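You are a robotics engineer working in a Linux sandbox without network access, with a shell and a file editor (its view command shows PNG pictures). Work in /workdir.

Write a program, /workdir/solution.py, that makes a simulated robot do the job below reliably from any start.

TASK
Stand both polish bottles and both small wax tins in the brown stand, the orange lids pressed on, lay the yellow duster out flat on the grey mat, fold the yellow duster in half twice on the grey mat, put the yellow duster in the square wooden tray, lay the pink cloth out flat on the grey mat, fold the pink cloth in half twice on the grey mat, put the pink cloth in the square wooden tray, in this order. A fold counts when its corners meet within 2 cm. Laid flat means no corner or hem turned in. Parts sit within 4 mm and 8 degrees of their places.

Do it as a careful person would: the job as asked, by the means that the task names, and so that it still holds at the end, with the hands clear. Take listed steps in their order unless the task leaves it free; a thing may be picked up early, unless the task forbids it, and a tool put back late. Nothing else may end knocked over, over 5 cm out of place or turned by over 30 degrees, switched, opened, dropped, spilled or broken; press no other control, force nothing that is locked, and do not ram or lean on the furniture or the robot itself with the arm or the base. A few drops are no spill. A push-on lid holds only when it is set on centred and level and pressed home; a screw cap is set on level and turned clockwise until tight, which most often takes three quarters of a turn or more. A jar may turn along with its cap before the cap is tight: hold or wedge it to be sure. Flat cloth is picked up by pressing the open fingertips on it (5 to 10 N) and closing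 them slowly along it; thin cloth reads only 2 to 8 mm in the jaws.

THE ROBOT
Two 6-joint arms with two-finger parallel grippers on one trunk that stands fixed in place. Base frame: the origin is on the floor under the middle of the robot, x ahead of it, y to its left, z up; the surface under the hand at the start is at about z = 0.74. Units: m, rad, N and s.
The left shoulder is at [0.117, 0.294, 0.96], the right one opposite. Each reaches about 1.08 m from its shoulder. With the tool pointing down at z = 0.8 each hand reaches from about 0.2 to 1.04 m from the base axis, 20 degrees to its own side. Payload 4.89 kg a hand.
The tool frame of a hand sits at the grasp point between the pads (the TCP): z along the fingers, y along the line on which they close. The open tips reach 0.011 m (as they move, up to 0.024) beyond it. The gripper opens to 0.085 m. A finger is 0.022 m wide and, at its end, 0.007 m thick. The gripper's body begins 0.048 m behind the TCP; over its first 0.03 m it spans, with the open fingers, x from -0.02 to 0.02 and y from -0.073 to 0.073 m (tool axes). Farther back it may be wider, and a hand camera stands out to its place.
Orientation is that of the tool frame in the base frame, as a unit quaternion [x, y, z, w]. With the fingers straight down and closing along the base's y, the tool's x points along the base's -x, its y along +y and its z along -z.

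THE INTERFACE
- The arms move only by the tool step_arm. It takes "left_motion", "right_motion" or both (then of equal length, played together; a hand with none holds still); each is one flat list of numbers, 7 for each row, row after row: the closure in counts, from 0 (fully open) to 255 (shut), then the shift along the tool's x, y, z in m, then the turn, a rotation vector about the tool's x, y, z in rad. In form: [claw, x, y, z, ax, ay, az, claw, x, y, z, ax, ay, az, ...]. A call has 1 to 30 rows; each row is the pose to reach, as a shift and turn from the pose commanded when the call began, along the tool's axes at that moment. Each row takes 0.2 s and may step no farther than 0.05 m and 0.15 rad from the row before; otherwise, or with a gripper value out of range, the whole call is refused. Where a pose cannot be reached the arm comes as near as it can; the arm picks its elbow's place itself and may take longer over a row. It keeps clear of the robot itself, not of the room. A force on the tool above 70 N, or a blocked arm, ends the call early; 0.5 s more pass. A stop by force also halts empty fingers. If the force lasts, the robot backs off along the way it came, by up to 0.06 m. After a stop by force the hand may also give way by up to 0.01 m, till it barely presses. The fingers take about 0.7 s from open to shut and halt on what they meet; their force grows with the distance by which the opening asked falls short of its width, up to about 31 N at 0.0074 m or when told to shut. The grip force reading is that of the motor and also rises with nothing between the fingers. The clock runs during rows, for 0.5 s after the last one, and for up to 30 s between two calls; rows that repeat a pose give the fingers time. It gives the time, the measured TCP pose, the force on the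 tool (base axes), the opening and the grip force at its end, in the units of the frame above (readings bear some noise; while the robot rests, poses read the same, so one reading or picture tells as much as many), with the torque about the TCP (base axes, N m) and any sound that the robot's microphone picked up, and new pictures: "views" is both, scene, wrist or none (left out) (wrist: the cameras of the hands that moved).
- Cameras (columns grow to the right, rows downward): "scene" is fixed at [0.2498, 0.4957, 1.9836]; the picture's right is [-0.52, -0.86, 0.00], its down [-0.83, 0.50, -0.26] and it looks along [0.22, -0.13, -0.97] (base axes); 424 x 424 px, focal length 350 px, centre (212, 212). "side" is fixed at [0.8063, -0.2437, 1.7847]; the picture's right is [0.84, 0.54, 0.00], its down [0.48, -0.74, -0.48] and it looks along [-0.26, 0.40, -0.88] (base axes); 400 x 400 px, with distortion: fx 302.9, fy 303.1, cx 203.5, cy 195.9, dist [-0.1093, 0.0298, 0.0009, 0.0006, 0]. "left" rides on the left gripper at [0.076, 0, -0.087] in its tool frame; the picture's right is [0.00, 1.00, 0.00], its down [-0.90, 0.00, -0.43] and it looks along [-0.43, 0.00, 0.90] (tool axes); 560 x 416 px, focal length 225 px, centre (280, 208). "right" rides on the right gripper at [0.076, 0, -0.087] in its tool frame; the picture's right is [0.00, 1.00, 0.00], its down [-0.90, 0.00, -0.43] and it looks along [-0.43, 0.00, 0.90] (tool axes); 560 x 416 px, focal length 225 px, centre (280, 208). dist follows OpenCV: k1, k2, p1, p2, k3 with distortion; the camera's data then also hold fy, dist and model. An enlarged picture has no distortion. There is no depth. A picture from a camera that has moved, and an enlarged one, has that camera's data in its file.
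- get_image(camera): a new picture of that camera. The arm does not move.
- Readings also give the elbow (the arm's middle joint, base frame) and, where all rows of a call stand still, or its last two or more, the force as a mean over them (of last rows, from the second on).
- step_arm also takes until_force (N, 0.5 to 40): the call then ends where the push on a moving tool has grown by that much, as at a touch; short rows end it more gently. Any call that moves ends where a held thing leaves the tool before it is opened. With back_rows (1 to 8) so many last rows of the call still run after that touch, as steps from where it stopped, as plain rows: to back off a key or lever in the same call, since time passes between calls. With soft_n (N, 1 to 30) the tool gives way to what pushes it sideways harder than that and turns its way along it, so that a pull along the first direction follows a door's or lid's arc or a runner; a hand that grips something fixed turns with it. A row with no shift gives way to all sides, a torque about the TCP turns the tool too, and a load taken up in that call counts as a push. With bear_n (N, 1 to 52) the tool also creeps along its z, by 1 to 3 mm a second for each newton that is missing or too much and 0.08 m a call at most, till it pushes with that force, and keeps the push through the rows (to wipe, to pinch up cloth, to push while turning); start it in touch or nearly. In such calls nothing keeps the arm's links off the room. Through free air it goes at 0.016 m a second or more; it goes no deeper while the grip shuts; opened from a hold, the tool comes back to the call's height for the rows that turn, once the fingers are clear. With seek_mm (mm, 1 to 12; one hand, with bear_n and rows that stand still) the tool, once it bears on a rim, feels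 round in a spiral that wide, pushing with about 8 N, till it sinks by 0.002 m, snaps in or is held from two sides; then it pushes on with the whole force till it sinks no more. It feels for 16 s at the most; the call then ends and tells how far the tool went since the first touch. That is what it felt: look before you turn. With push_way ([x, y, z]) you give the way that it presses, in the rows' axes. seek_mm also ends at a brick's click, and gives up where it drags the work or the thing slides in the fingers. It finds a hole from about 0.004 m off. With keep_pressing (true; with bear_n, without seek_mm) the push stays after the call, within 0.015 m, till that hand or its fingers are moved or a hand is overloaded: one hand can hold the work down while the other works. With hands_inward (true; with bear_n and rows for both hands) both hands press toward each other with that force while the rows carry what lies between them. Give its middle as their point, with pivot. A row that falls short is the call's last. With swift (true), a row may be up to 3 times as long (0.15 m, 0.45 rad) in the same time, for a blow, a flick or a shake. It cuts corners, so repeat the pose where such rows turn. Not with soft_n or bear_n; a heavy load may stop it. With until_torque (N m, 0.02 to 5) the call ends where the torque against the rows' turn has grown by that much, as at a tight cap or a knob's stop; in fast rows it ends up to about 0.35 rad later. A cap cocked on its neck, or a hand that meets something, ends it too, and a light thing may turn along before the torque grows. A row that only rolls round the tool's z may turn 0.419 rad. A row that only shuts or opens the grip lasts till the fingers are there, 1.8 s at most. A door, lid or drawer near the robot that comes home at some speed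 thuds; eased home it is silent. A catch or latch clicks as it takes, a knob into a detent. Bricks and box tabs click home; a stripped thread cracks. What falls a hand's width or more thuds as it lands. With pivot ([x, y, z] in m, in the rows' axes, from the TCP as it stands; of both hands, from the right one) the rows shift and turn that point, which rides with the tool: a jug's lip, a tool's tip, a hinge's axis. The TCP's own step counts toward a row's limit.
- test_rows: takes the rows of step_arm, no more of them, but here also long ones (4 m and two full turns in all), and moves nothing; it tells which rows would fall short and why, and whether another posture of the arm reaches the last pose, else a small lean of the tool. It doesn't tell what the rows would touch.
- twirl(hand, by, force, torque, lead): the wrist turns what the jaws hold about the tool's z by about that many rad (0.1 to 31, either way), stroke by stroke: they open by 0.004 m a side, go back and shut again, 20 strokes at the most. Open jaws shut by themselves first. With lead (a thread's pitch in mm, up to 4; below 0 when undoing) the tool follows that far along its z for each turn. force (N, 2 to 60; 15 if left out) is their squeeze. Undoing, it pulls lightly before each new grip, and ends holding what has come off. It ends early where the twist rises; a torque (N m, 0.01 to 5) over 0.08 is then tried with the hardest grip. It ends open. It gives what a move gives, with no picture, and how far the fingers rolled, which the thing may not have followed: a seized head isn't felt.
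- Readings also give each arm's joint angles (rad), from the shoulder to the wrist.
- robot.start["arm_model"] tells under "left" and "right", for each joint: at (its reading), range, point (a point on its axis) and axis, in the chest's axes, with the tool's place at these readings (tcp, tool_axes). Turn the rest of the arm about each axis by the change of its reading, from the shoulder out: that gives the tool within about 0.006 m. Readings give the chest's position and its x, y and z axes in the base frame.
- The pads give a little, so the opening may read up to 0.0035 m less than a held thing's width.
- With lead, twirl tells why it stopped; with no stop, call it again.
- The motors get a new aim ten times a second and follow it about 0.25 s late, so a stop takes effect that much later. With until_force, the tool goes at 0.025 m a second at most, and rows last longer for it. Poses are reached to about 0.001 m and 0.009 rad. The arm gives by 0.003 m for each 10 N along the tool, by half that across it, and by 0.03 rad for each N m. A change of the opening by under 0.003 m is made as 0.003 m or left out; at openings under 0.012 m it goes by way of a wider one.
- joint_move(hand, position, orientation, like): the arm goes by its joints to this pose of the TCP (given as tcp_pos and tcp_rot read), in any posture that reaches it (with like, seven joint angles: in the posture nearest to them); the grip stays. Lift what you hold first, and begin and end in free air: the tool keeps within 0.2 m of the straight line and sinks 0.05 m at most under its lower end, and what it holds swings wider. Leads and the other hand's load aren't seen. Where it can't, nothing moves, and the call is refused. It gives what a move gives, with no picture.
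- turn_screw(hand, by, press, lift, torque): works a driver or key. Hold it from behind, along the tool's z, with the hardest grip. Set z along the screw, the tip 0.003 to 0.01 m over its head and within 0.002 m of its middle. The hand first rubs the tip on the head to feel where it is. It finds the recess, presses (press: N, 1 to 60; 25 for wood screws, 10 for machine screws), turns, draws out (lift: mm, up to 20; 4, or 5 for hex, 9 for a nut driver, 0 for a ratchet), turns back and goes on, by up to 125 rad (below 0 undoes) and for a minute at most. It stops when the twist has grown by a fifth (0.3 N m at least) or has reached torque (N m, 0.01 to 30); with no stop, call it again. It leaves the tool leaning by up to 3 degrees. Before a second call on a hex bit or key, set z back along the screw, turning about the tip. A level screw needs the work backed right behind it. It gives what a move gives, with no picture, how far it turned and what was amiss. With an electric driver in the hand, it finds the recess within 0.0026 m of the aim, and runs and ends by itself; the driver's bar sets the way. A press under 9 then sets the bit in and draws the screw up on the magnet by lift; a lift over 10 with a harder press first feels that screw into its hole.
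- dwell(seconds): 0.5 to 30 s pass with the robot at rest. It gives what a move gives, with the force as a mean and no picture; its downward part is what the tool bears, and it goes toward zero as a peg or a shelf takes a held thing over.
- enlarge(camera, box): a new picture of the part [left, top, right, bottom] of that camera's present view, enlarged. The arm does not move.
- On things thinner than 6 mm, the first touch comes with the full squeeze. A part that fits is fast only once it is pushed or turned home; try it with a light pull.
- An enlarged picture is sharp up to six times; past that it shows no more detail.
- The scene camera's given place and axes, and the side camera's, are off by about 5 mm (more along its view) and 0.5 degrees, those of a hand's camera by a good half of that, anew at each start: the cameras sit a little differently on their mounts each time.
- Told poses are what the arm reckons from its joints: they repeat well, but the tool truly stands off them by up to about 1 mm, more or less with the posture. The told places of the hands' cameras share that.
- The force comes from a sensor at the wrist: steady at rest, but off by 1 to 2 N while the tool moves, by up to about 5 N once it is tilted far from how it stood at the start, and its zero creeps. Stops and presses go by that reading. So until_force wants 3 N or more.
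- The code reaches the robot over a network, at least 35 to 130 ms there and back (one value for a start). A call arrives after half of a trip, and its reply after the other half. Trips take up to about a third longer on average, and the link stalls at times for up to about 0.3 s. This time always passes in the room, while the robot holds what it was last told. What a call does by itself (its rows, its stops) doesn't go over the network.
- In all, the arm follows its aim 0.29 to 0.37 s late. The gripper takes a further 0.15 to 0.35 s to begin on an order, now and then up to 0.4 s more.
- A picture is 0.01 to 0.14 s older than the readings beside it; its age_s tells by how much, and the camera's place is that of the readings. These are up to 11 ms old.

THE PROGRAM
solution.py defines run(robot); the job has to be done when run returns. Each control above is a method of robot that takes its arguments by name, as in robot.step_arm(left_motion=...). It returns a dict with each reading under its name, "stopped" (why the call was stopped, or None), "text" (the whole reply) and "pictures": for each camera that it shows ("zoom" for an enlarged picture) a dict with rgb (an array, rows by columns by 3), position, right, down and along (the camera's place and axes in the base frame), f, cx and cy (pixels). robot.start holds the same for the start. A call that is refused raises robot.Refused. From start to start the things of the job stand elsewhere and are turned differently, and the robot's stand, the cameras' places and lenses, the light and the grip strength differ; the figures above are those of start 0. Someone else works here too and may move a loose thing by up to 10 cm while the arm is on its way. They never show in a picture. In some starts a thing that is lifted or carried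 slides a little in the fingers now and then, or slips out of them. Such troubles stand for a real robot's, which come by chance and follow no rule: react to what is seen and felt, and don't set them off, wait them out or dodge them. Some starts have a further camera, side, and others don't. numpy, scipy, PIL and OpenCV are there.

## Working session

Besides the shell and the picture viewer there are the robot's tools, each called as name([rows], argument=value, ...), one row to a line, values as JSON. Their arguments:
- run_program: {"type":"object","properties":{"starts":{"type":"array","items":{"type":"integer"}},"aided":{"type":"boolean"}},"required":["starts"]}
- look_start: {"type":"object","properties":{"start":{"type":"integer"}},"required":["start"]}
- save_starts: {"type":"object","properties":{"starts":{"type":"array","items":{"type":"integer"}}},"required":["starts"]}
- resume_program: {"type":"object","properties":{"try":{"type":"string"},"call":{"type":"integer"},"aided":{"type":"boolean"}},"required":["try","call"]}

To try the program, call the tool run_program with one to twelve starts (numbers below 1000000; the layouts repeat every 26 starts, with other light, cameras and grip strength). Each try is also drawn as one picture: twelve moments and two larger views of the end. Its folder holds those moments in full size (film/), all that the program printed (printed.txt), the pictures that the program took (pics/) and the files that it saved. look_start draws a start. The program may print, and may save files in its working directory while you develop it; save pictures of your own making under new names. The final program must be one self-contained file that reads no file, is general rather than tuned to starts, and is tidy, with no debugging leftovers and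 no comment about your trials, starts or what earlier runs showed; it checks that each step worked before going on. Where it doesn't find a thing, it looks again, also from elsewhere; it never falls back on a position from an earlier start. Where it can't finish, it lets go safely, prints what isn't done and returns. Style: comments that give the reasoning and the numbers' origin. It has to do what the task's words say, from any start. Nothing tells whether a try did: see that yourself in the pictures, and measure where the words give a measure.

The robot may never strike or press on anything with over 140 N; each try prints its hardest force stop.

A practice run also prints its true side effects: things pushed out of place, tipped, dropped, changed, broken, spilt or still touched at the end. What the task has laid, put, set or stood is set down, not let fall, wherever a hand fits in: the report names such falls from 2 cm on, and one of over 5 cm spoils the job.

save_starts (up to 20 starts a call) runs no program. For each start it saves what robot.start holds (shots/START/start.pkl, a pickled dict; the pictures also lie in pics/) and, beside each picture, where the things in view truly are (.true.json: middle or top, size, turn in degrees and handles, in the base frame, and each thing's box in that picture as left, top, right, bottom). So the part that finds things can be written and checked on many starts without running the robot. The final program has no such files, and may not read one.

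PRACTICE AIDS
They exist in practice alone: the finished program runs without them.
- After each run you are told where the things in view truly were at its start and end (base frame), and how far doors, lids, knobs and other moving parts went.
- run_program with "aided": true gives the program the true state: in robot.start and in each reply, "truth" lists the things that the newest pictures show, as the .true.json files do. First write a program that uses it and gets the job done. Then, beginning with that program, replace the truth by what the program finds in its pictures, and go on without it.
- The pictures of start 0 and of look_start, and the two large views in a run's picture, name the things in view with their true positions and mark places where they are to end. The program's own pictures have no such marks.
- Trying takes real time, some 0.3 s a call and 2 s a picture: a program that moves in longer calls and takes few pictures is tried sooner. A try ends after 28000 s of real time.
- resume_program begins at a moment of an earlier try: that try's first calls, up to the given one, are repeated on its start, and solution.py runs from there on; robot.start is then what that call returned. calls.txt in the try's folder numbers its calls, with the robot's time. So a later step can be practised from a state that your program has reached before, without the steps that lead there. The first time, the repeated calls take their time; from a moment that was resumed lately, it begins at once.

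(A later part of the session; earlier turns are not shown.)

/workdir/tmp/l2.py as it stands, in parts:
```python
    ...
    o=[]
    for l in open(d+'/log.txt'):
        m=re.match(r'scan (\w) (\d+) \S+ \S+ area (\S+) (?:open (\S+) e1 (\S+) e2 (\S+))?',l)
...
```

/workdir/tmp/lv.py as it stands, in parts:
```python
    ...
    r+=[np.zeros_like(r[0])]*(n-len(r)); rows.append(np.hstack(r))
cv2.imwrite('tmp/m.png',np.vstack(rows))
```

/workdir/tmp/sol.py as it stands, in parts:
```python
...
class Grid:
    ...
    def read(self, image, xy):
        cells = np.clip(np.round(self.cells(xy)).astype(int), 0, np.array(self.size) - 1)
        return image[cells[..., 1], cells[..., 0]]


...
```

```bash
cd /workdir; cat src/50_scan.py; cat tmp/fake.py | head -70
```

```text
# ---------------------------------------------------------------------------------------------
# Seeing a cloth: its outline and its height, from several views of one hand camera
# ---------------------------------------------------------------------------------------------
@dataclass(frozen=True)
class Fabric:
    name: str

    def colour(self, red, blue, light):
        """By log colour ratios against the mat. Where the pink one's stripes cross it is nearly
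        neutral, but twice as bright as the mat."""
        if self is YELLOW:
            return (blue < -0.55) & (red > 0.03) & (red < -0.45 * blue)
        return (red > np.where(light > 0.45, 0.035, 0.11)) & (blue > -0.085)


YELLOW, PINK = Fabric('yellow duster'), Fabric('pink cloth')
SHORT, LONG = 0.293, 0.315      # the sides of either cloth, measured in pictures of it lying flat
STEP = 0.002        # spacing of the points of an outline


def sweep_heights(views, cloths, grid, levels):
    """For each cell the level on which the views' fine textures agree best, and how well.

    The cloth's edge and its shadow would drown the weave, so the texture is taken apart from them.
    """
    grains = []
    for view, cloth in zip(views, cloths):
        sizes = np.array([0.00078, 0.0033]) * view.lens[0, 0] / (view.place[2] - levels[0])     # the weave's, in pixels
        grains.append((view.grain(cloth, *sizes) + view.grain(~cloth, *sizes)) * view.free())
    scores = []
    for z in levels:
        maps = [grid.draw(view, grain, z) for view, grain in zip(views, grains)]
        joint, apart = sum(maps) ** 2, sum(m * m for m in maps)
        ratios = [cv2.GaussianBlur(joint, (0, 0), window) / (cv2.GaussianBlur(apart, (0, 0), window) + 0.05)
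                  for window in np.array([0.0025, 0.006]) / grid.cell]
        scores.append((sum(ratios) / 2 - 1) / (len(views) - 1))
    scores = np.array(scores)
    best = np.clip(scores.argmax(axis=0), 1, len(levels) - 2)
    samples = [np.take_along_axis(scores, (best + k)[None], 0)[0] for k in (-1, 0, 1)]
    return np.interp(best + peak_shift(*samples), np.arange(len(levels)), levels), samples[1]


def largest_patch(mask):
    """The largest connected part of a mask, with its holes filled, and its contour in cells."""
    mask = cv2.morphologyEx(mask.astype(np.uint8), cv2.MORPH_OPEN, np.ones((3, 3), np.uint8))
    contours = cv2.findContours(mask, cv2.RETR_EXTERNAL, cv2.CHAIN_APPROX_NONE)[0]
    if not contours:
        raise Trouble('the cloth is not in view')
    contour = max(contours, key=cv2.contourArea)
    return cv2.drawContours(np.zeros_like(mask), [contour], 0, 1, -1) > 0, contour[:, 0]


def tip_of(outline, outward):
    """The point of an outline that reaches farthest that way."""
    return outline[np.argmax(outline @ outward)]


@dataclass
class Corner:
    """A tip of the outline. merit, 0 to 1, tells how much it looks like a bare corner of the cloth."""
    index: int
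    xy: np.ndarray
    arms: tuple     # the ways that the outline takes from here, forward and backward
    angle: float
    merit: float


def crossing(a, b):
    """Where two lines meet, each given as a point and a direction."""
    normals = np.array([across(a[1]), across(b[1])])
    return np.linalg.lstsq(normals, [normals[0] @ a[0], normals[1] @ b[0]], rcond=None)[0]


class Hem:
    """One of the four sides of a cloth that lies more or less open, or of a folded one."""

    def __init__(self, points, rim):
        self.points, self.rim = points, rim
        core = np.float32(points[len(points) // 8:-(len(points) // 8)] * 1000)
        line = cv2.fitLine(core, cv2.DIST_L1, 0, 0.01, 0.01).ravel().astype(float)
        self.along = line[:2] * np.sign(line[:2] @ (points[-1] - points[0]))
        self.inward = across(self.along)
        self.line = (line[2:] / 1000, self.along)

    def join(self, before, after):
        """Its ends are where its line meets those of its neighbours."""
        self.ends = np.array([crossing(before.line, self.line), crossing(self.line, after.line)])
        self.length = dist(*self.ends)
        self.middle = self.ends.mean(axis=0)

    def at(self, run):
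        """The point of the outline that far along from the first end."""
        return self.points[np.argmin(np.abs((self.points - self.ends[0]) @ self.along - run))]


class Scan:
    """The cloth as it lies. The outline runs anticlockwise; rim is the height just inside it."""

    def __init__(self, views, grey, fabric, centre, half, floor=MAT_Z):
        self.views, self.grey, self.fabric = views, grey, fabric
        self.grid = grid = Grid(centre, half, 0.001)
        levels = floor + np.r_[np.arange(-0.006, 0.03, 0.001), np.arange(0.03, 0.07, 0.0015)]
        cloths = [cv2.morphologyEx(fabric.colour(*view.chroma(grey)).astype(np.uint8), cv2.MORPH_CLOSE,
                                   np.ones((3, 3), np.uint8)) > 0 for view in views]
        z, self.trust = sweep_heights(views, cloths, grid, levels)
        z = cv2.medianBlur(z.astype(np.float32), 5)
        seen = [grid.draw(view, view.free(), z) for view in views]
        votes = sum(s * grid.draw(view, np.float32(cloth), z) for view, cloth, s in zip(views, cloths, seen))
        self.mask, contour = largest_patch(cv2.GaussianBlur(votes / np.maximum(sum(seen), 1), (0, 0), 1) > 0.55)
        self.photo = grid.draw(views[0], views[0].rgb, z)  # dev
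        self.area = self.mask.sum() * grid.cell ** 2
        self.middle = grid.points()[self.mask].mean(axis=0)
        self.height = z - self.ground(z, floor)
        self.trace(contour)
        self.corners = self.find_corners()

    def ground(self, z, floor):
        """The bare surface round the cloth as the cameras see it, so that their errors cancel."""
        gap = cv2.distanceTransform((~self.mask).astype(np.uint8), cv2.DIST_L2, 3) * self.grid.cell
        bare = (gap > 0.012) & (gap < 0.05) & (self.trust > 0.5) & (np.abs(z - floor) < 0.005)
        if bare.sum() < 2000:
            return floor
        terms = np.dstack([self.grid.points() - self.middle, np.ones(z.shape)])
        fit = least_squares(lambda c: terms[bare][::7] @ c - z[bare][::7], [0, 0, floor], loss='cauchy', f_scale=0.001)
        return terms @ fit.x

    def trace(self, contour):
        line = self.grid.xy(contour[::-1] if cv2.contourArea(contour, oriented=True) < 0 else contour)
        line = sum(np.roll(line, k, axis=0) for k in range(-2, 3)) / 5
        line = np.vstack([line, line[:1]])
        run = np.r_[0, np.cumsum(np.linalg.norm(np.diff(line, axis=0), axis=1))]
        marks = np.arange(0, run[-1] - STEP / 2, STEP)
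        self.outline = np.column_stack([np.interp(marks, run, line[:, k]) for k in (0, 1)])
        chord = np.roll(self.outline, -4, axis=0) - np.roll(self.outline, 4, axis=0)
        self.inward = across(chord.T).T / np.linalg.norm(chord, axis=1, keepdims=True)
        self.rim, self.band = self.inside(0.004, 0.012), self.inside(0.008, 0.024)

    def inside(self, near, far):
        """For each point of the outline, the cloth's height between two distances inward."""
        heights = np.median([self.grid.read(self.height, self.outline + depth * self.inward)
                             for depth in np.linspace(near, far, 5)], axis=0)
        return np.median([np.roll(heights, k) for k in range(-3, 4)], axis=0)

    def stretch(self, start, count, values=None):
        """count points of the outline (or their values) from start on; backward if count < 0."""
        values = self.outline if values is None else values
        return values[(start + np.sign(count) * np.arange(abs(count))) % len(values)]

    def find_corners(self):
        ahead, behind = (np.roll(self.outline, -k, axis=0) - self.outline for k in (9, -9))
        angles = (bearing(behind.T) - bearing(ahead.T)) % (2 * np.pi)
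        least = np.min([np.roll(angles, k) for k in range(-8, 9)], axis=0)
        corners = []
        for index in np.flatnonzero((angles == least) & (angles < 2.5)):
            arms, wobble, lines = [], 0, []
            for sense in (1, -1):
                points = self.stretch(index + 3 * sense, 15 * sense)
                arm = unit(points[-4:].mean(axis=0) - points[:4].mean(axis=0))
                wobble = max(wobble, np.ptp(points @ across(arm)))
                arms.append(arm)
                lines.append((points.mean(axis=0), arm))
            angle = (bearing(arms[1]) - bearing(arms[0])) % (2 * np.pi)
            meet = crossing(*lines)
            blunt = dist(meet, self.outline[index])
            rim = np.percentile(self.stretch(index - 14, 29, self.rim), 80)
            # A bare corner is square, sharp, straight-sided and lies low; a fold stands over 10 mm high.
            doubt = np.array([(abs(angle - np.pi / 2) - 0.12) / 0.3, (blunt - 0.004) / 0.005,
                              (wobble - 0.002) / 0.004, (rim - 0.004) / 0.005])
            merit = float(np.exp(-np.sum(np.maximum(doubt, 0) ** 2)))
            corners.append(Corner(index, meet if blunt < 0.005 else self.outline[index], tuple(arms), angle, merit))
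        return corners

    @cached_property
    def hems(self):
        """The outline cut into four, anticlockwise, at its farthest points along the diagonals."""
        tilt = np.radians(cv2.minAreaRect(np.float32(self.outline * 1000))[2])
        cuts = [int(np.argmax(self.outline @ way(tilt + (k + 0.5) * np.pi / 2))) for k in range(4)]
        counts = np.maximum((np.roll(cuts, -1) - cuts) % len(self.outline), 12) + 1
        hems = [Hem(self.stretch(cut, n), self.stretch(cut, n, self.rim)) for cut, n in zip(cuts, counts)]
        for k, hem in enumerate(hems):
            hem.join(hems[k - 1], hems[(k + 1) % 4])
        return hems

    def corner_by(self, near):
        """The outline's tip at that corner of the four which is nearest to a point."""
        k = int(np.argmin([dist(hem.ends[0], near) for hem in self.hems]))
        return tip_of(self.outline, -self.hems[k].inward - self.hems[k - 1].inward)

    def peak(self, near, radius):
        """The cloth's greatest height round a point, bar the highest tenth, which may be noise."""
        inside = self.mask & (np.linalg.norm(self.grid.points() - near, axis=2) < radius) & (self.trust > 0.3)
        return np.percentile(self.height[inside], 90) if inside.any() else 0.0

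    def picture(self, truth=None, marks=()):  # dev
        a = self.photo[:, :, ::-1].copy()  # dev
        b = cv2.applyColorMap(np.clip((self.height + 0.002) / 0.024 * 255, 0, 255).astype('u1'), cv2.COLORMAP_TURBO)  # dev
        b[~self.mask] //= 3  # dev
        px = lambda p: tuple(int(round(x)) for x in self.grid.cells(np.array(p)[:2]))  # dev
        for p, r in zip(self.outline, self.rim):  # dev
            cv2.circle(a, px(p), 0, (0, 255, 0) if r < 0.005 else (255, 255, 0) if r < 0.008 else (0, 0, 255), -1)  # dev
        for c in self.corners:  # dev
            cv2.putText(a, '%d' % (c.merit * 99), px(c.xy), 0, 0.45, (255, 255, 255), 1)  # dev
        for i, p in enumerate(truth['own_corners'] if truth else []):  # dev
            cv2.circle(b, px(p), 5, (255, 255, 255), 1); cv2.putText(b, '%d' % i, px(np.array(p)[:2] + 0.005), 0, 0.45, (255, 255, 255), 1)  # dev
        for p, d in marks:  # dev
            cv2.line(a, px(p - d), px(p + d), (255, 0, 0), 2)  # dev
        pad = lambda m: cv2.copyMakeBorder(m, *[max(0, x) for n in m.shape[:2] for x in ((520 - n) // 2, 520 - n - (520 - n) // 2)], 0)[:520, :520]  # dev
        return np.vstack([pad(a), pad(b)])  # dev


@dataclass
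class Flaw:
    """A place where a flat cloth would reach, and how far inward of it the cloth really begins."""
    xy: np.ndarray
    inward: np.ndarray
    depth: float
    offset: np.ndarray      # from the cloth's middle

    def among(self, treated):
        """Whether it has been treated before and has not got much better since."""
        same = [old for old in treated if old.inward @ self.inward > 0.8 and dist(old.offset, self.offset) < 0.06]
        return bool(same) and self.depth > min(old.depth for old in same) - 0.009


class Sheet:
    """The rectangle that the cloth would cover if all of it lay flat.

    Where the cloth is short, either of two opposite sides could be the one that is turned in. A
    true hem lies lower than a fold, and a side that has been ironed in vain is likelier a true hem.
    """

    def __init__(self, scan, ironed=()):
        self.scan = scan
        trust = 1 / (1 + (np.maximum(scan.band, 0) / 0.007) ** 2)
        trust *= 1 + 0.35 * np.any([scan.inward @ flaw.inward > 0.9 for flaw in ironed], axis=0)
        best = -np.inf
        sides = np.array([SHORT, LONG])
        for hem, half, anchor in itertools.product(scan.hems, (sides / 2, sides[::-1] / 2), np.ndindex(2, 2)):
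            axes = np.array([hem.along, hem.inward])
            local = scan.outline @ axes.T
            low, high = np.percentile(local, [6, 94], axis=0)
            middle = np.where(anchor, high - half, low + half)
            out = (np.abs(local - middle) - half).max(axis=1)
            score = trust @ np.exp(-(out / 0.004) ** 2) - 2 * np.sum(out > 0.007)
            if score > best:
                best, self.axes, self.half, self.middle, self.beyond = score, axes, half, middle @ axes, out.max()

    def clip(self, xy, margin):
        return self.middle + np.clip(self.axes @ (xy - self.middle), margin - self.half, self.half - margin) @ self.axes

    def flaws(self, ironed):
        """Deepest first, 7 cm apart. A corner that is turned in is short by 14 mm or more, a hem
        by 20 mm. One that has been ironed may still curl up, and be short by up to 15 mm."""
        runs = np.linspace(-1, 1, 13)
        spots = {(a, b) for run in runs for end in (-1, 1) for a, b in ((run, end), (end, run))}
        found = []
        for spot in sorted(spots):
            xy = self.middle + (self.half * spot) @ self.axes
            edge = self.scan.outline[np.argmin(np.linalg.norm(self.scan.outline - xy, axis=1))]
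            flaw = Flaw(xy, unit(edge - xy), dist(edge, xy), xy - self.middle)
            limit = 0.0155 if any(dist(old.offset, flaw.offset) < 0.05 for old in ironed) else 0.012
            if flaw.depth > limit and not self.scan.grid.read(self.scan.mask, xy):
                found.append(flaw)
        flaws = []
        for flaw in sorted(found, key=lambda flaw: -flaw.depth):
            if all(dist(flaw.xy + flaw.depth * flaw.inward, other.xy + other.depth * other.inward) > 0.07 for other in flaws):
                flaws.append(flaw)
        return flaws
import sys,pickle,time,glob; sys.path.insert(0,'tmp')
from sol import *
import sol
from summ import things
class FakeRobot:
    class Refused(Exception): pass
    def __init__(s):
        s.p={LEFT:np.array([0.45,0.5,1.05]),RIGHT:np.array([0.5,-0.3,1.05])}
        s.R={h:DOWN.copy() for h in HANDS}; s.yaw={h:0.0 for h in HANDS}; s.g={h:JAW for h in HANDS}; s.t=0; s.calls=0; s.trace=[]
        s.start=s.read(None)
    def read(s,stopped):
        d=dict(time=round(s.t,1),text='',stopped=stopped)
        for h in HANDS:
            d[h+'_tcp_pos']=list(s.p[h]); d[h+'_tcp_rot']=list(Rotation.from_matrix(s.R[h]).as_quat())
            d[h+'_wrist_force']=[0,0,0]; d[h+'_finger_gap']=max(s.g[h],0.004); d[h+'_grip_force']=0
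            d[h+'_joint angles']=[0]*6+[SIDE[h]*(s.yaw[h]-heading(h,s.p[h]))]
        return d
    def step_arm(s,left_motion=None,right_motion=None,until_force=None,bear_n=None,**o):
        m={h:np.reshape(x,(-1,7)) for h,x in ((LEFT,left_motion),(RIGHT,right_motion)) if x is not None}
        n={len(x) for x in m.values()}; assert len(n)==1 and max(n)<=30
        p0={h:s.p[h].copy() for h in m}; R0={h:s.R[h].copy() for h in m}
        s.calls+=1; s.t+=0.6
        for i in range(max(n)):
            s.t+=0.2
            for h,rows in m.items():
                p=p0[h]+R0[h]@rows[i,1:4]; R=R0[h]@Rotation.from_rotvec(rows[i,4:]).as_matrix()
                if dist(p,s.p[h])>0.05 or Rotation.from_matrix(R@s.R[h].T).magnitude()>0.15: raise s.Refused('step too long %s %s'%(dist(p,s.p[h]),Rotation.from_matrix(R@s.R[h].T).magnitude()))
                s.yaw[h]+=wrap(bearing(-R[:2,0])-s.yaw[h]); s.p[h]=p; s.R[h]=R; s.g[h]=JAW*(1-rows[i,0]/255)
                s.trace.append((h,p.copy(),s.yaw[h],s.g[h]))
            if until_force and any((s.p[h]+s.R[h][:,2]*tip_reach(s.g[h]))[2]<MAT_Z+0.002 for h in m): return s.read('the force has changed by as much as was asked')
        return s.read(None)
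def load(f,shift=None):
    d=pickle.load(open(f'runs/{f}.pkl','rb')); fab=YELLOW if d['name'][0]=='y' else PINK
    views=[dict(p) for p in d['views']]; c=np.array(d['centre'])
    if shift is not None:
        for p in views: p['position']=np.array(p['position'])+np.r_[shift,0]
        c=c+shift
    return Scan([View(p,d['mount']) for p in views],d['grey'],fab,c,d.get('half',0.26),d.get('floor',MAT_Z)),d
def matof(s): return np.array([k[1] for k in things(s) if k[0]=='grey mat'][0][:2])
def rig_for(mat):
    rig=Rig(FakeRobot()); rig.mat=mat; rig.corner=mat+WALLS
    st=mat+[-0.015,-0.411]
    rig.keep_clear_of('stand', st, way(np.pi / 2), STAND_HALF, SEAT[LID] + LID.height)
    rig.keep_clear_of('bottles', st + [0, -0.07], way(np.pi / 2), (0.05, 0.02), SEAT[BOTTLE] + BOTTLE.height)
    rig.keep_clear_of('tray', mat+[0.18,-0.415], way(np.pi/2), TRAY_HALF, TRAY_RIM)
    rig.robot.p={h:rig.park(h)[:3] for h in HANDS}; rig.robot.R={h:frames(rig.park(h))[0] for h in HANDS}; rig.robot.yaw={h:rig.park(h)[3] for h in HANDS}
    rig.state=rig.robot.read(None)
    return rig
sol.note=lambda *a: print(*a) if not str(a[0]).startswith(('  bear','  shut','  lifted','  laid','  ironed','  stretch','  !!','  plans')) else None
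Cloth.show=lambda *a: None
def synth(centre,a,b,yaw=0.0):
    sc=Scan.__new__(Scan); sc.grid=g=Grid(centre,0.26,0.001)
    d=g.points()-centre
    sc.mask,contour=largest_patch((np.abs(d@way(yaw))<a/2)&(np.abs(d@across(way(yaw)))<b/2))
    sc.height=np.where(sc.mask,0.0015,0).astype(np.float32); sc.trust=np.ones(sc.mask.shape); sc.area=a*b; sc.middle=np.array(centre)
    sc.trace(contour); sc.corners=sc.find_corners(); return sc
```

```bash
cd /workdir; python3 - <<'E'
import glob,re
out={'FOLD1':[],'FOLD2':[]}
for d in sorted(glob.glob('runs/053_start*')):
    L=open(d+'/log.txt').read().split('\n'); last=None
    for l in L:
        if l.startswith(('FOLD1','FOLD2')): last=l.split()[0]
        if l.startswith('scan') and last:
            w=l.split(); out[last].append('%s/scan_%s%02d.png'%(d,w[1],int(w[2]))); last=None
import cv2,numpy as np
fs=out['FOLD1'][:24]
ims=[]
for f in fs:
    im=cv2.imread(f); h=im.shape[0]//2
    im=im[h+80:-80,80:-80].copy(); cv2.putText(im,f[14:17]+f[-7:-4],(5,15),0,0.5,(255,255,255),1); ims.append(cv2.resize(im,(300,300)))
cv2.imwrite('tmp/m.png',np.vstack([np.hstack(ims[i:i+6]) for i in range(0,24,6)]))
E
```

```text
(no output)
```

View /workdir/tmp/m.png

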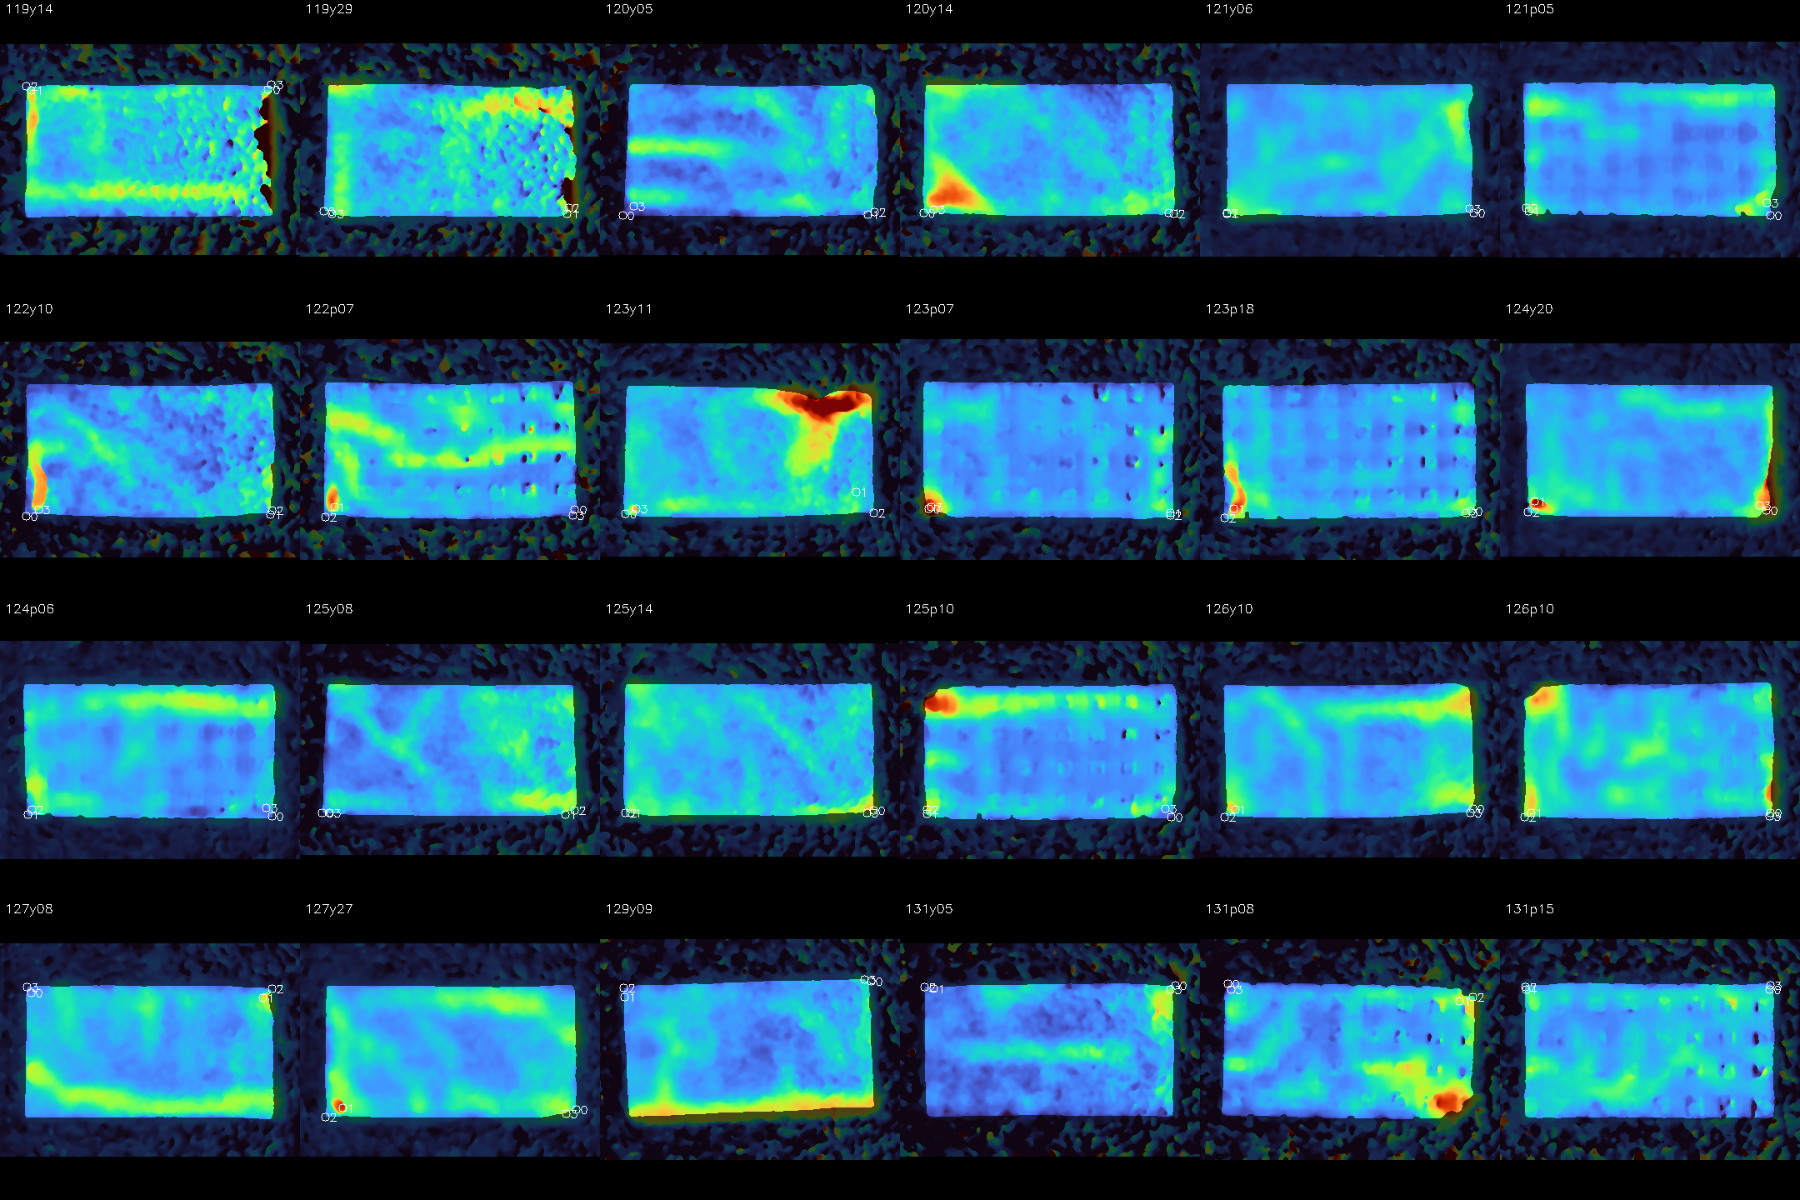

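```bash
cd /workdir; python3 tmp/g1.py 053 FOLD2 lifted | cut -c1-220; grep -n "def pleats" -A45 old/src_1600/55_hands.py old/src_1600/60_cloth.py | cut -d- -f3- | head -120; ls old/src_1600 old/src_1900
```

```text
119 y14 E 16 -> 37/68 shut [7.9, 2.4] lift [3.5, 2.4] laid [3.3, 2.0] tip 1.1 lifted [[-131,63,-6 111,71,-6 118,75,-19 -139,65,-20]]
119 y29 E 12 -> 110/149 shut [3.3, 3.5] lift [2.4, 3.5] laid [2.4, 3.3] tip 1.1 lifted [[130,-61,-17 -130,-67,-12 -131,-61,-2 116,-63,-18]]
120 y5 E 17 -> 64/157 shut [2.3, 2.1] lift [2.3, 2.1] laid [2.3, 2.1] tip 0.9 lifted [[142,-62,-20 -121,-69,-20 -125,-66,-19 127,-59,-18]]
120 y14 E 13 -> 16/185 shut [3.6, 2.1] lift [2.9, 2.1] laid [2.3, 2.1] tip 0.9 lifted [[130,-68,-14 -134,-54,-18 -131,-61,-19 116,-67,-10]]
121 y6 E 9 -> 10/18 shut [3.2, 3.6] lift [3.2, 3.6] laid [3.2, 3.2] tip 0.9 lifted [[-133,-63,-20 125,-70,-16 125,-69,-14 -128,-58,-15]]
121 p5 E 20 -> 16/24 shut [4.1, 3.2] lift [3.6, 2.7] laid [3.6, 2.7] tip 0.9 lifted [[-131,-56,-19 122,-67,-10 124,-65,-9 -123,-37,-7]]
122 y10 E 23 -> 16/33 shut [3.2, 3.6] lift [2.7, 3.2] laid [2.7, 2.7] tip 1.1 lifted [[133,-68,-20 -125,-68,-20 -128,-63,-18 112,-65,-4]]
122 p7 E 22 -> 14/18 shut [3.6, 4.0] lift [3.2, 4.0] laid [2.7, 3.6] tip 1.1 lifted [[-129,-67,-18 121,-56,-4 130,-68,-20 -127,-71,-19]]
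123 y11 E 33 -> 33/36 shut [3.6, 3.6] lift [3.2, 3.2] laid [2.9, 3.2] tip 0.6 lifted [[127,-59,-14 -115,-43,-20 -125,-68,-20 109,-55,-4]]
123 p7 E 17 -> 86/222 shut [2.3, 2.3] lift [2.3, 2.0] laid [2.3, 2.0] tip 0.6 lifted [[124,-63,4 -130,-64,-18 -145,-60,-12 121,-61,-12]]
123 p18 E 23 -> 27/89 shut [2.3, 2.9] lift [2.3, 2.9] laid [2.3, 2.3] tip 0.6 lifted [[-129,-60,-13 123,-44,-5 140,-50,-19 -124,-62,-13]]
124 y20 E 26 -> 21/26 shut [4.7, 3.6] lift [4.7, 3.6] laid [4.4, 3.1] tip 0.9 lifted [[-119,-65,3 119,-52,1 126,-65,-19 -112,-56,-19]]
124 p6 E 17 -> 16/23 shut [4.4, 2.9] lift [4.4, 2.3] laid [3.6, 2.3] tip 0.9 lifted [[-132,-66,-19 127,-67,-19 122,-62,-17 -124,-56,-7]]
125 y8 E 13 -> 97/123 shut [3.2, 2.3] lift [2.9, 2.3] laid [2.9, 2.3] tip 0.9 lifted [[140,-49,-16 -120,-63,-20 -128,-61,-20 130,-49,-17]]
125 y14 E 10 -> 18/23 shut [5.2, 3.2] lift [4.0, 2.3] laid [3.6, 2.3] tip 0.9 lifted [[-126,-66,-12 108,-71,-13 115,-73,-18 -123,-66,-16]]
126 y10 E 21 -> 12/20 shut [3.5, 3.5] lift [3.2, 3.5] laid [3.2, 3.2] tip 1.1 lifted [[-129,-64,-13 116,-60,-5 127,-69,-19 -128,-67,-14]]
126 p10 E 11 -> 16/73 shut [2.7, 2.7] lift [2.4, 2.7] laid [2.4, 2.4] tip 1.1 lifted [[-127,-63,-11 124,-60,-7 138,-61,-10 -134,-60,-16]]
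127 y8 E 25 -> 28/34 shut [3.6, 3.6] lift [3.2, 3.6] laid [3.2, 3.2] tip 1.1 lifted [[126,57,-18 -116,49,-1 -128,60,-20 129,65,-20]]
127 y27 E 32 -> 17/52 shut [2.4, 3.6] lift [2.4, 3.2] laid [2.4, 2.7] tip 1.1 lifted [[-129,-59,-10 113,-55,1 134,-64,-19 -126,-62,-10]]
129 y9 E 12 -> 49/67 shut [6.0, 2.9] lift [3.6, 2.9] laid [3.2, 2.9] tip 0.9 lifted [[-130,59,-19 130,57,-17 130,66,-18 -122,60,-10]]
131 y5 E 12 -> 23/28 shut [2.9, 3.8] lift [2.9, 3.5] laid [2.6, 3.2] tip 1.1 lifted [[-131,58,-18 123,60,-19 131,63,-17 -124,54,-14]]
131 p8 E 17 -> 17/62 shut [4.8, 3.5] lift [3.8, 2.6] laid [3.5, 2.6] tip 1.1 lifted [[132,66,-20 -120,47,-13 -129,55,-10 127,59,-18]]
131 p15 E 9 -> 11/21 shut [3.8, 3.5] lift [3.8, 3.5] laid [3.5, 3.5] tip 1.1 lifted [[-128,63,-13 128,64,-14 129,67,-14 -129,68,-20]]
136 y13 E 16 -> 11/16 shut [4.0, 4.5] lift [4.0, 3.5] laid [3.5, 3.2] tip 1.1 lifted [[120,-66,-4 -121,-57,-10 -130,-61,-18 124,-67,-19]]
136 p7 E 17 -> 22/27 shut [3.5, 4.0] lift [3.2, 3.5] laid [3.2, 3.2] tip 1.1 lifted [[-131,-54,-4 119,-58,-11 130,-68,-19 -118,-54,-8]]
old/src_1600:
00_head.py
10_arms.py
20_camera.py
30_rig.py
40_parts.py
50_scan.py
55_hands.py
60_cloth.py
90_run.py

old/src_1900:
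00_head.py
10_arms.py
20_camera.py
30_rig.py
40_parts.py
50_scan.py
55_hands.py
60_cloth.py
90_run.py
```

```bash
cd /workdir; diff old/src_1600/55_hands.py old/src_1900/55_hands.py | head -5; sed -n 1,125p old/src_1900/55_hands.py
```

```text
7,8c7,8
< LAYER = 0.0013          # what one layer of cloth adds to the reading of the jaws
< EMPTY = 0.0014          # shut on nothing they read up to 1.2 mm, on a single layer 1.6 mm or more
---
> # Shut on nothing the jaws read up to 1.2 mm; on one layer from 1.6, on two 2.3, on four 3.2 mm.


# ---------------------------------------------------------------------------------------------
# Moves with cloth. Their poses give the fingertips: their middle, and their lowest edge's height.
# ---------------------------------------------------------------------------------------------
TIPS = tip_reach(0.0)
# Shut on nothing the jaws read up to 1.2 mm; on one layer from 1.6, on two 2.3, on four 3.2 mm.
LEAST = {1: 0.0014, 4: 0.0026}
BLADE = 0.029           # pushed at its edge, the cloth stands up in the jaws from about this far in
PLEAT = 0.016           # the jaws' opening at which a pleat has risen fully
RELEASE_Z = 0.016       # let go this high, a fingertip meets the standing hem with some leverage
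V = dict()  # dev


@dataclass
class Grip:
    """A pinch: the middle of the open jaws, and the line of closing, which points into the cloth."""
    xy: np.ndarray
    inward: np.ndarray
    gap: float
    force: float = 6.0      # with which the fingertips bear down
    tilt: float = 0.0       # the inner finger is the lower one by this angle
    layers: int = 1         # that it has to catch
    pleat: bool = False     # whether it is to raise an even pleat, with both fingers on flat cloth


def edge_grip(edge, inward, depth=BLADE, **options):
    """One finger comes down on the cloth and the other on the mat, 7 mm off the edge."""
    gap = depth + 0.007
    return Grip(edge + (depth - gap / 2) * inward, inward, gap, **options)


def sole(poses, gap):
    """How far the lowest edge of leaning fingertips lies under their middle."""
    return np.abs(frames(poses)[:, 2, :2]) @ [0.011, gap / 2 + 0.007]


def lay_curve(length, drag):
    """(ground covered, height, share of the tip) for laying down a cloth that hangs this long.

    At first the lower edge just trails. That unrolls it, and evens out the layers while they can
    still slip: once one lies on the other they cling harder than the mat holds them.
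    """
    return np.array([[0, length + 0.025, 1], [0.2 * drag, length - 0.003, 1], [drag, 0.9 * length, 1],
                     [0.4 * length + 0.92 * drag, 0.54 * length + 0.011, 1],
                     [length + 0.8 * drag, RELEASE_Z + 0.012, 0.5], [length + drag + 0.005, RELEASE_Z, 0.5]])


@dataclass
class Plan:
    """A move with cloth for one hand or two: from the pinches up, and then down to the release."""
    grips: dict
    starts: dict
    up: dict
    down: dict
    pull: np.ndarray        # the way that the hands go at the end
    floor: float = MAT_Z
    turn: float = 0.0       # by how much the cloth is turned on the way
    hem: bool = False       # whether a hem is held, which has to be stroked down at the end
    tip: float = 0.0        # how far the fingers point back along the cloth as it is laid down

    def leads(self, side):
        """Whether that side of the cloth, as it lies now, is to the fore on the way down."""
        return way(bearing(side) + self.turn) @ self.pull > 0

    def stroke(self, end):
        """A hem keeps the bend that it had in the jaws; the rear finger lays it over and presses it."""
        half = max(grip.gap for grip in self.grips.values()) / 2
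        return [at_height(shifted(end, (half + run) * self.pull), self.floor + z)
                for run, z in ((0, RELEASE_Z - 0.003), (0.010, 0.008), (0.015, 0.004), (0.015, -0.006))]

    def whole(self):
        """All its poses, from a place over and beside the pinches on. Two hands may not get any
        farther apart than they began, so their way down is gone through that way as well."""
        paths = {}
        for hand, start in self.starts.items():
            down = [*self.down[hand], *(self.stroke(self.down[hand][-1])[2:3] if self.hem else [])]
            paths[hand] = [*self.approach(hand), start, *self.up[hand], *down]
            if len(self.starts) == 2 and self.widening() > 0.01:
                paths[hand] += list(shifted(down[::-1], self.up[hand][-1][:2] - down[0][:2]))
        return paths

    def widening(self):
        return dist(self.down[LEFT][0][:2], self.down[RIGHT][0][:2]) - dist(self.starts[LEFT][:2], self.starts[RIGHT][:2])

    def approach(self, hand):
        outward = self.starts[hand][:2] - np.mean([q[:2] for q in self.starts.values()], axis=0)
        aside = unit(outward) * np.clip(0.13 - np.linalg.norm(outward), 0, 0.05)
        return shifted(raised(self.starts[hand], 0.11), aside), raised(self.starts[hand], 0.05)


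class Hands:
    """Plans such moves and carries them out."""

    def __init__(self, rig):
        self.rig = rig
        self.chance = np.random.default_rng(0)      # varies near-equal choices, so no dead end repeats

    # ----- planning

    def pinch_poses(self, hand, grip, turn=0.0, lean=(0, 0), slide=(0, 0)):
        """The fingertips' poses for a grip, either way round. They lean as near as they can to
        lean, but only about the line of closing, so that both tips stay on the ground."""
        neutral = heading(hand, grip.xy) - turn / 2
        first = neutral + wrap(bearing(grip.inward) - np.pi / 2 - neutral, np.pi)
        found = []
        for yaw in (first, first - np.pi * np.sign(first - neutral + 1e-9)):
            leans = way(yaw) @ lean + np.array([0, 1, -1, 2, -2, 3, -3, 4, -4, 5, -5]) * 0.11
            poses = np.array([pose(grip.xy, MAT_Z, yaw, by * way(yaw) - grip.tilt * grip.inward)
                              for by in leans if abs(by) < 0.6])
            arms = [Posture(hand, backed(q, TIPS)) for q in (poses, raised(poses, 0.05), shifted(poses, slide))]
            good = np.all([arm.in_reach() for arm in arms], axis=0)
            good &= arms[0].room(self.rig.corner, self.rig.boxes.values()) > 0.006
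            found += list(poses[good][:1])
        return found

    def tool_paths(self, paths, step, gap=None):
        """Dense paths of the TCPs for waypoints of the fingertips."""
        dense = {hand: within_reach(hand, path, TIPS) for hand, path in blend(paths, step).items()}
        for hand, path in dense.items():
            path[:, 2] += sole(path, self.rig.opening[hand] if gap is None else gap)
        return dense

    def strain(self, plan):
        """What speaks against a plan: lean, wrist roll, or no room at all."""
```

```bash
cd /workdir; sed -n 148,290p old/src_1900/55_hands.py; sed -n '/# ----- folding/,/def stow/p' old/src_1900/60_cloth.py
```

```text
    def slides(self, grip, slide):
        """Ways for either hand to bear on the cloth at the grip and slide along the ground."""
        for hand in HANDS:
            for start in self.pinch_poses(hand, grip, slide=slide):
                yield 0.6 * dist(self.rig.pose(hand)[:3], start[:3]), Plan(
                    {hand: grip}, {hand: start}, {hand: []}, {hand: [shifted(start, slide)]}, unit(slide))

    def hangs(self, grips, length, width, line, pull, drag, floor=MAT_Z, via=None, hem=False, tip=0.0):
        """Ways to lift a cloth by the grips (given by hand), let it hang this long over line and
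        lay it down along pull. Two hands end up abreast, width apart. The way bends toward via."""
        middle = np.mean([grip.xy for grip in grips.values()], axis=0)
        via = (middle + line) / 2 if via is None else via
        if len(grips) == 2:
            now = bearing(grips[LEFT].xy - grips[RIGHT].xy)
            turns = [wrap(bearing(then) - now) for then in (across(pull), -across(pull))
                     if min(np.sin(now), then[1]) > -0.75]      # else the arms would cross
            turns = [turn for turn in turns if abs(turn) < 2.0]
        else:
            now, turns = 0, [wrap(bearing(pull) - bearing(sense * grip.inward)) for grip in grips.values() for sense in (1, -1)]
        pair = len(grips) - 1
        for turn, apart in itertools.product(turns, (0, 0.2, 0.35)[:1 + 2 * pair]):
            ways = [self.pinch_poses(hand, grip, turn, -apart * SIDE[hand] * way(now)) for hand, grip in grips.items()]
            for starts in itertools.product(*ways):
                plan = Plan(grips, dict(zip(grips, starts)), {}, {}, pull, floor, turn, hem, tip)
                for hand, start in plan.starts.items():
                    yaw = start[3] + turn - wrap(start[3] + turn - bearing(across(pull)), np.pi)
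                    plan.up[hand] = []
                    for t in np.linspace(0, 1, 7):
                        out = pair * SIDE[hand] * way(now + t * turn)
                        xy = (1 - t) ** 2 * middle + 2 * t * (1 - t) * via + t ** 2 * line + dist(grips[hand].xy, middle) * out
                        z = floor + (length + 0.06 if t else 0.7 * length + 0.03)
                        plan.up[hand].append(pose(xy, z, start[3] + t * (yaw - start[3]), -apart * out))
                    plan.down[hand] = [tipped(pose(line + run * pull + width / 2 * out, floor + z, yaw, -apart * out), -share * tip * pull)
                                       for run, z, share in lay_curve(length, drag)]
                yield 0.15 * abs(turn) + apart, plan

    # ----- acting

    def tips(self, hand):
        q = self.rig.pose(hand)
        return raised(backed(q, -TIPS), -sole(q, self.rig.opening[hand])[0])

    def go(self, paths, step=0.04, **options):
        """Moves the fingertips on from where they are. A cloth that slips out is not chased: the
        move ends as planned, over the mat, and the next look shows what has become of it."""
        paths = {hand: [self.tips(hand), *np.atleast_2d(path)] for hand, path in paths.items()}
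        return self.rig.move(self.tool_paths(paths, step), step=0.049, despite_loss=True, **options)

    def hover(self, plan, gap):
        rig, hands = self.rig, list(plan.starts)
        goals = {hand: rig.park(hand) for hand in HANDS}
        goals.update({hand: within_reach(hand, plan.approach(hand)[0], TIPS) for hand in hands})
        rig.travel(goals, gap, floor=0.88)
        self.go({hand: plan.approach(hand)[1] for hand in hands})

    def press(self, poses, force):
        """Comes down on the cloth gently and bears on it."""
        rig = self.rig
        self.go({hand: raised(q, -0.004) for hand, q in poses.items()}, 0.005, until_force=4)
        if any(self.tips(hand)[2] > MAT_Z + 0.024 for hand in poses):
            raise Trouble('the fingers have met something above the cloth')
        rig.move({hand: rig.pose(hand) for hand in poses}, hold=2, despite_loss=True, bear_n=force)

    def pinch(self, plan):
        """Presses the open fingertips down, shuts them slowly and checks the catch a little higher."""
        rig, grip = self.rig, next(iter(plan.grips.values()))
        self.hover(plan, grip.gap)
        self.press(plan.starts, grip.force)
        self.peek(plan, 'pressed')  # dev
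        note('  bear', rig.state['time'], [(float(self.tips(h)[2].round(4)), float(rig.force(h)[2])) for h in plan.starts])  # dev
        gaps = np.linspace(grip.gap, PLEAT, 5)[1:] if grip.pleat else [*np.linspace(grip.gap, 0.01, 7)[1:], 0, 0]
        rig.move({hand: [np.r_[rig.pose(hand), gap] for gap in gaps] for hand in plan.starts},
                 despite_loss=True, bear_n=grip.force)
        if grip.pleat:      # it stands by now, and fingers that bore down any longer would drag it askew
            rig.move({hand: [np.r_[raised(rig.pose(hand), 0.004), gap] for gap in (PLEAT, PLEAT, 0, 0)] for hand in plan.starts},
                     despite_loss=True)
        self.peek(plan, 'shut')  # dev
        note('  shut', rig.state['time'], [(float(self.tips(h)[2].round(4)), float(rig.force(h)[2]), rig.gap(h)) for h, g in plan.grips.items()])  # dev
        self.go({hand: [raised(self.tips(hand), z) for z in (0.004, 0.008, 0.012, 0.025)] for hand in plan.starts})
        note('  lifted', rig.state['time'], [(rig.gap(h), rig.state[h + '_grip_force']) for h in plan.starts])  # dev
        self.peek(plan, 'lifted')  # dev
        if any(rig.gap(hand) < LEAST[grip.layers] for hand in plan.starts):
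            self.go({hand: at_height(self.tips(hand), MAT_Z + RELEASE_Z) for hand in plan.starts})
            raise Trouble('a pinch caught too little')

    def peek(self, plan, tag=''):  # dev
        if not V.get('peek'): return  # dev
        hand = list(plan.starts)[0]; self.rig.look(hand, [130, 100, 430, 330])  # dev
        t = next((t for t in self.rig.truth or [] if t['name'] == V.get('name')), None)  # dev
        mid = np.mean([self.tips(h)[:3] for h in plan.starts], axis=0); ax = self.rig.axes(hand)[:2, 1]; ax = unit(ax) * np.sign(unit(ax) @ (plan.pull if tag in ('up', 'laid', 'opened', 'gone') else way(bearing(plan.pull) - plan.turn)))  # dev
        if t: note('    @', tag, ((np.array(t['own_corners']) - mid) @ np.array([[*ax, 0], [*across(ax), 0], [0, 0, 1]]).T * 1000).round().astype(int).tolist())  # dev

    def stretch(self, plan):
        """Draws the hands apart till the cloth between them is taut, and fits the way down to that."""
        self.go({hand: at_height(plan.down[hand][0], self.tips(hand)[2]) for hand in HANDS}, 0.003, until_force=3)
        line = self.tips(LEFT)[:2] - self.tips(RIGHT)[:2]
        narrower = dist(plan.down[LEFT][0][:2], plan.down[RIGHT][0][:2]) - np.linalg.norm(line) + 0.003
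        note('  stretch', self.rig.state['time'], np.linalg.norm(line), narrower, [(self.rig.force(h), self.rig.gap(h)) for h in HANDS])  # dev
        for hand in HANDS:
            plan.down[hand] = shifted(plan.down[hand], -SIDE[hand] * narrower / 2 * unit(line))

    def lay_down(self, plan):
        """Lays the hanging cloth down and leaves it."""
        rig, hands = self.rig, list(plan.starts)
        self.peek(plan, 'up')  # dev
        self.go({hand: path[:3] for hand, path in plan.down.items()}, 0.015 if plan.tip else 0.03)
        self.go({hand: path[3:] for hand, path in plan.down.items()}, 0.03)
        note('  laid', rig.state['time'], [rig.gap(h) for h in hands])  # dev
        self.peek(plan, 'laid')  # dev
        rig.set_gap(hands, max(grip.gap for grip in plan.grips.values()), despite_loss=True)
        self.peek(plan, 'opened')  # dev
        if plan.hem:
            self.go({hand: plan.stroke(self.tips(hand)) for hand in hands}, 0.005, until_force=4)
        rig.withdraw(hands, 0.09)

    def drag(self, plan):
        """Slides the cloth as it lies: the pads grip it better than the mat does."""
        (hand, grip), = plan.grips.items()
        self.hover(plan, grip.gap)
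        self.press(plan.starts, grip.force)
        self.rig.move({hand: shifted(self.rig.pose(hand), plan.down[hand][0][:2] - grip.xy)},
                      step=0.01, despite_loss=True, bear_n=grip.force)
        self.rig.withdraw([hand], 0.07)

    def iron(self, plan):
        """The inner finger pins the cloth and stays put; the outer one, as the jaws open and the
        hand follows, lays back what is turned over."""
        (hand, grip), = plan.grips.items()
        self.hover(plan, grip.gap)
        self.press(plan.starts, grip.force)
        start, rows = self.rig.pose(hand), []
        for run in np.arange(0.002, dist(plan.down[hand][0][:2], grip.xy) + 0.0005, 0.002):
            gap = grip.gap + 2 * run
            rise = tip_reach(gap) - tip_reach(grip.gap) + np.sin(grip.tilt) * run
            rows.append(np.r_[backed(shifted(start, run * plan.pull), rise), gap])
        self.rig.move({hand: rows}, despite_loss=True, bear_n=grip.force)
        self.peek(plan)  # dev
        self.rig.withdraw([hand], 0.07)

    def let_go(self, safe):
        """After trouble: brings what may hang from the hands down toward a safe place, and leaves."""
        rig = self.rig
        shut = [hand for hand in HANDS if rig.opening[hand] < 0.01 and rig.gap(hand) >= LEAST[1]]
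    # ----- folding

    def side(self, scan, outward):
        """The index of the side that faces this way."""
        return int(np.argmin([hem.inward @ outward for hem in scan.hems]))

    def is_strip(self, scan):
        if self.errors: return 0.038 < scan.area < 0.053 and self.errors[0] < 0.035 and self.errors[1] > 0.25 and self.on_mat(scan.outline)  # dev
        return 0.038 < scan.area < 0.053 and self.on_mat(scan.outline)

    def is_packet(self, scan):
        if self.errors: return self.tray.holds(scan.middle) or 0.017 < scan.area < 0.028 and self.errors[1] < 0.05  # dev
        return 0.017 < scan.area < 0.028

    def halvings(self, grips, length, pulls, site=None):
        """Ways to hang the cloth from its middle line and lay it down, for less and less tip."""
        for tip in (1.1, 0.9, 0.6, 0.0):
            yield list(self.hangs_by_two(grips, length / 2 - 0.018, dist(grips[0].xy, grips[1].xy), (0.11, 0.08), pulls, site, tip=tip))

    def fold_once(self, scan):
        """Both hands pinch up the middles of the long hems, so that the halves hang level, and lay
        them down sideways: only a strip that lies lengthwise can be taken by both hands again.

        The half that leads comes to lie below. A corner of it that curls up would be turned under.
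        """
        k = int(scan.hems[1].length + scan.hems[3].length > scan.hems[0].length + scan.hems[2].length)
        grips = [Grip(hem.at(hem.length / 2) + INSET_GRIP * hem.inward, hem.along, TUCK, pleat=True) for hem in scan.hems[k::2]]
        curls = [(hem, max(scan.peak(end, 0.03) for end in hem.ends)) for hem in scan.hems[1 - k::2]]
        plan = None
        for options in self.halvings(grips, LONG, (1, 3)) if self.on_mat(scan.outline, 0.004) else ():
            plan = plan or self.hands.easiest((handicap + 25 * curl, option) for handicap, option in options
                                              for hem, curl in curls if option.leads(-hem.inward))
        if not plan or (dist(scan.middle, self.site) > 0.06 and max(np.hypot(*q[4:]) for q in plan.starts.values()) > 0.25):
            return self.bring_near(scan)
        self.stage = FLAT
        note('FOLD1', 'tip', plan.tip, round(dist(plan.down[LEFT][0][:2], plan.down[LEFT][-1][:2]), 3), 'span', round(dist(plan.grips[LEFT].xy, plan.grips[RIGHT].xy), 3), plan.pull.round(2), round(plan.turn, 2), [q[4:].round(2) for q in plan.starts.values()])  # dev
        self.hang(scan, plan)
        self.open_side = -plan.pull

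    def fold_again(self, scan):
        """The same across the strip, laid down toward the robot and within the right arm's reach.

        Right on the first fold a pinch twists the halves, so that hand keeps 36 mm away from it.
        """
        closed = scan.hems[self.side(scan, -self.open_side)]
        free = scan.hems[self.side(scan, self.open_side)]
        grips = [Grip(hem.at(hem.length / 2) + inset * hem.inward, hem.along, 0.04, 10)
                 for hem, inset in ((closed, 0.036), (free, INSET_GRIP))]
        site = np.clip([0.55, -0.05], self.rig.mat - MAT_HALF + 0.12, self.rig.mat + MAT_HALF - 0.12)
        plan = None
        for options in self.halvings(grips, SHORT, (2,), site):
            plan = plan or self.hands.easiest(options)
        if not plan:
            if dist(scan.middle, self.site) > 0.02 and self.slide(scan, self.site - scan.middle):
                return
            raise Trouble('no second fold is within reach')
        note('FOLD2', 'tip', plan.tip, round(dist(plan.down[LEFT][0][:2], plan.down[LEFT][-1][:2]), 3), 'span', round(dist(plan.grips[LEFT].xy, plan.grips[RIGHT].xy), 3), plan.pull.round(2), round(plan.turn, 2), [q[4:].round(2) for q in plan.starts.values()])  # dev
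        self.hang(scan, plan)
        self.closed_side = way(bearing(-closed.inward) + plan.turn)
        self.ridge_side, self.open_side = plan.pull, -plan.pull

    def stow(self, scan):
```

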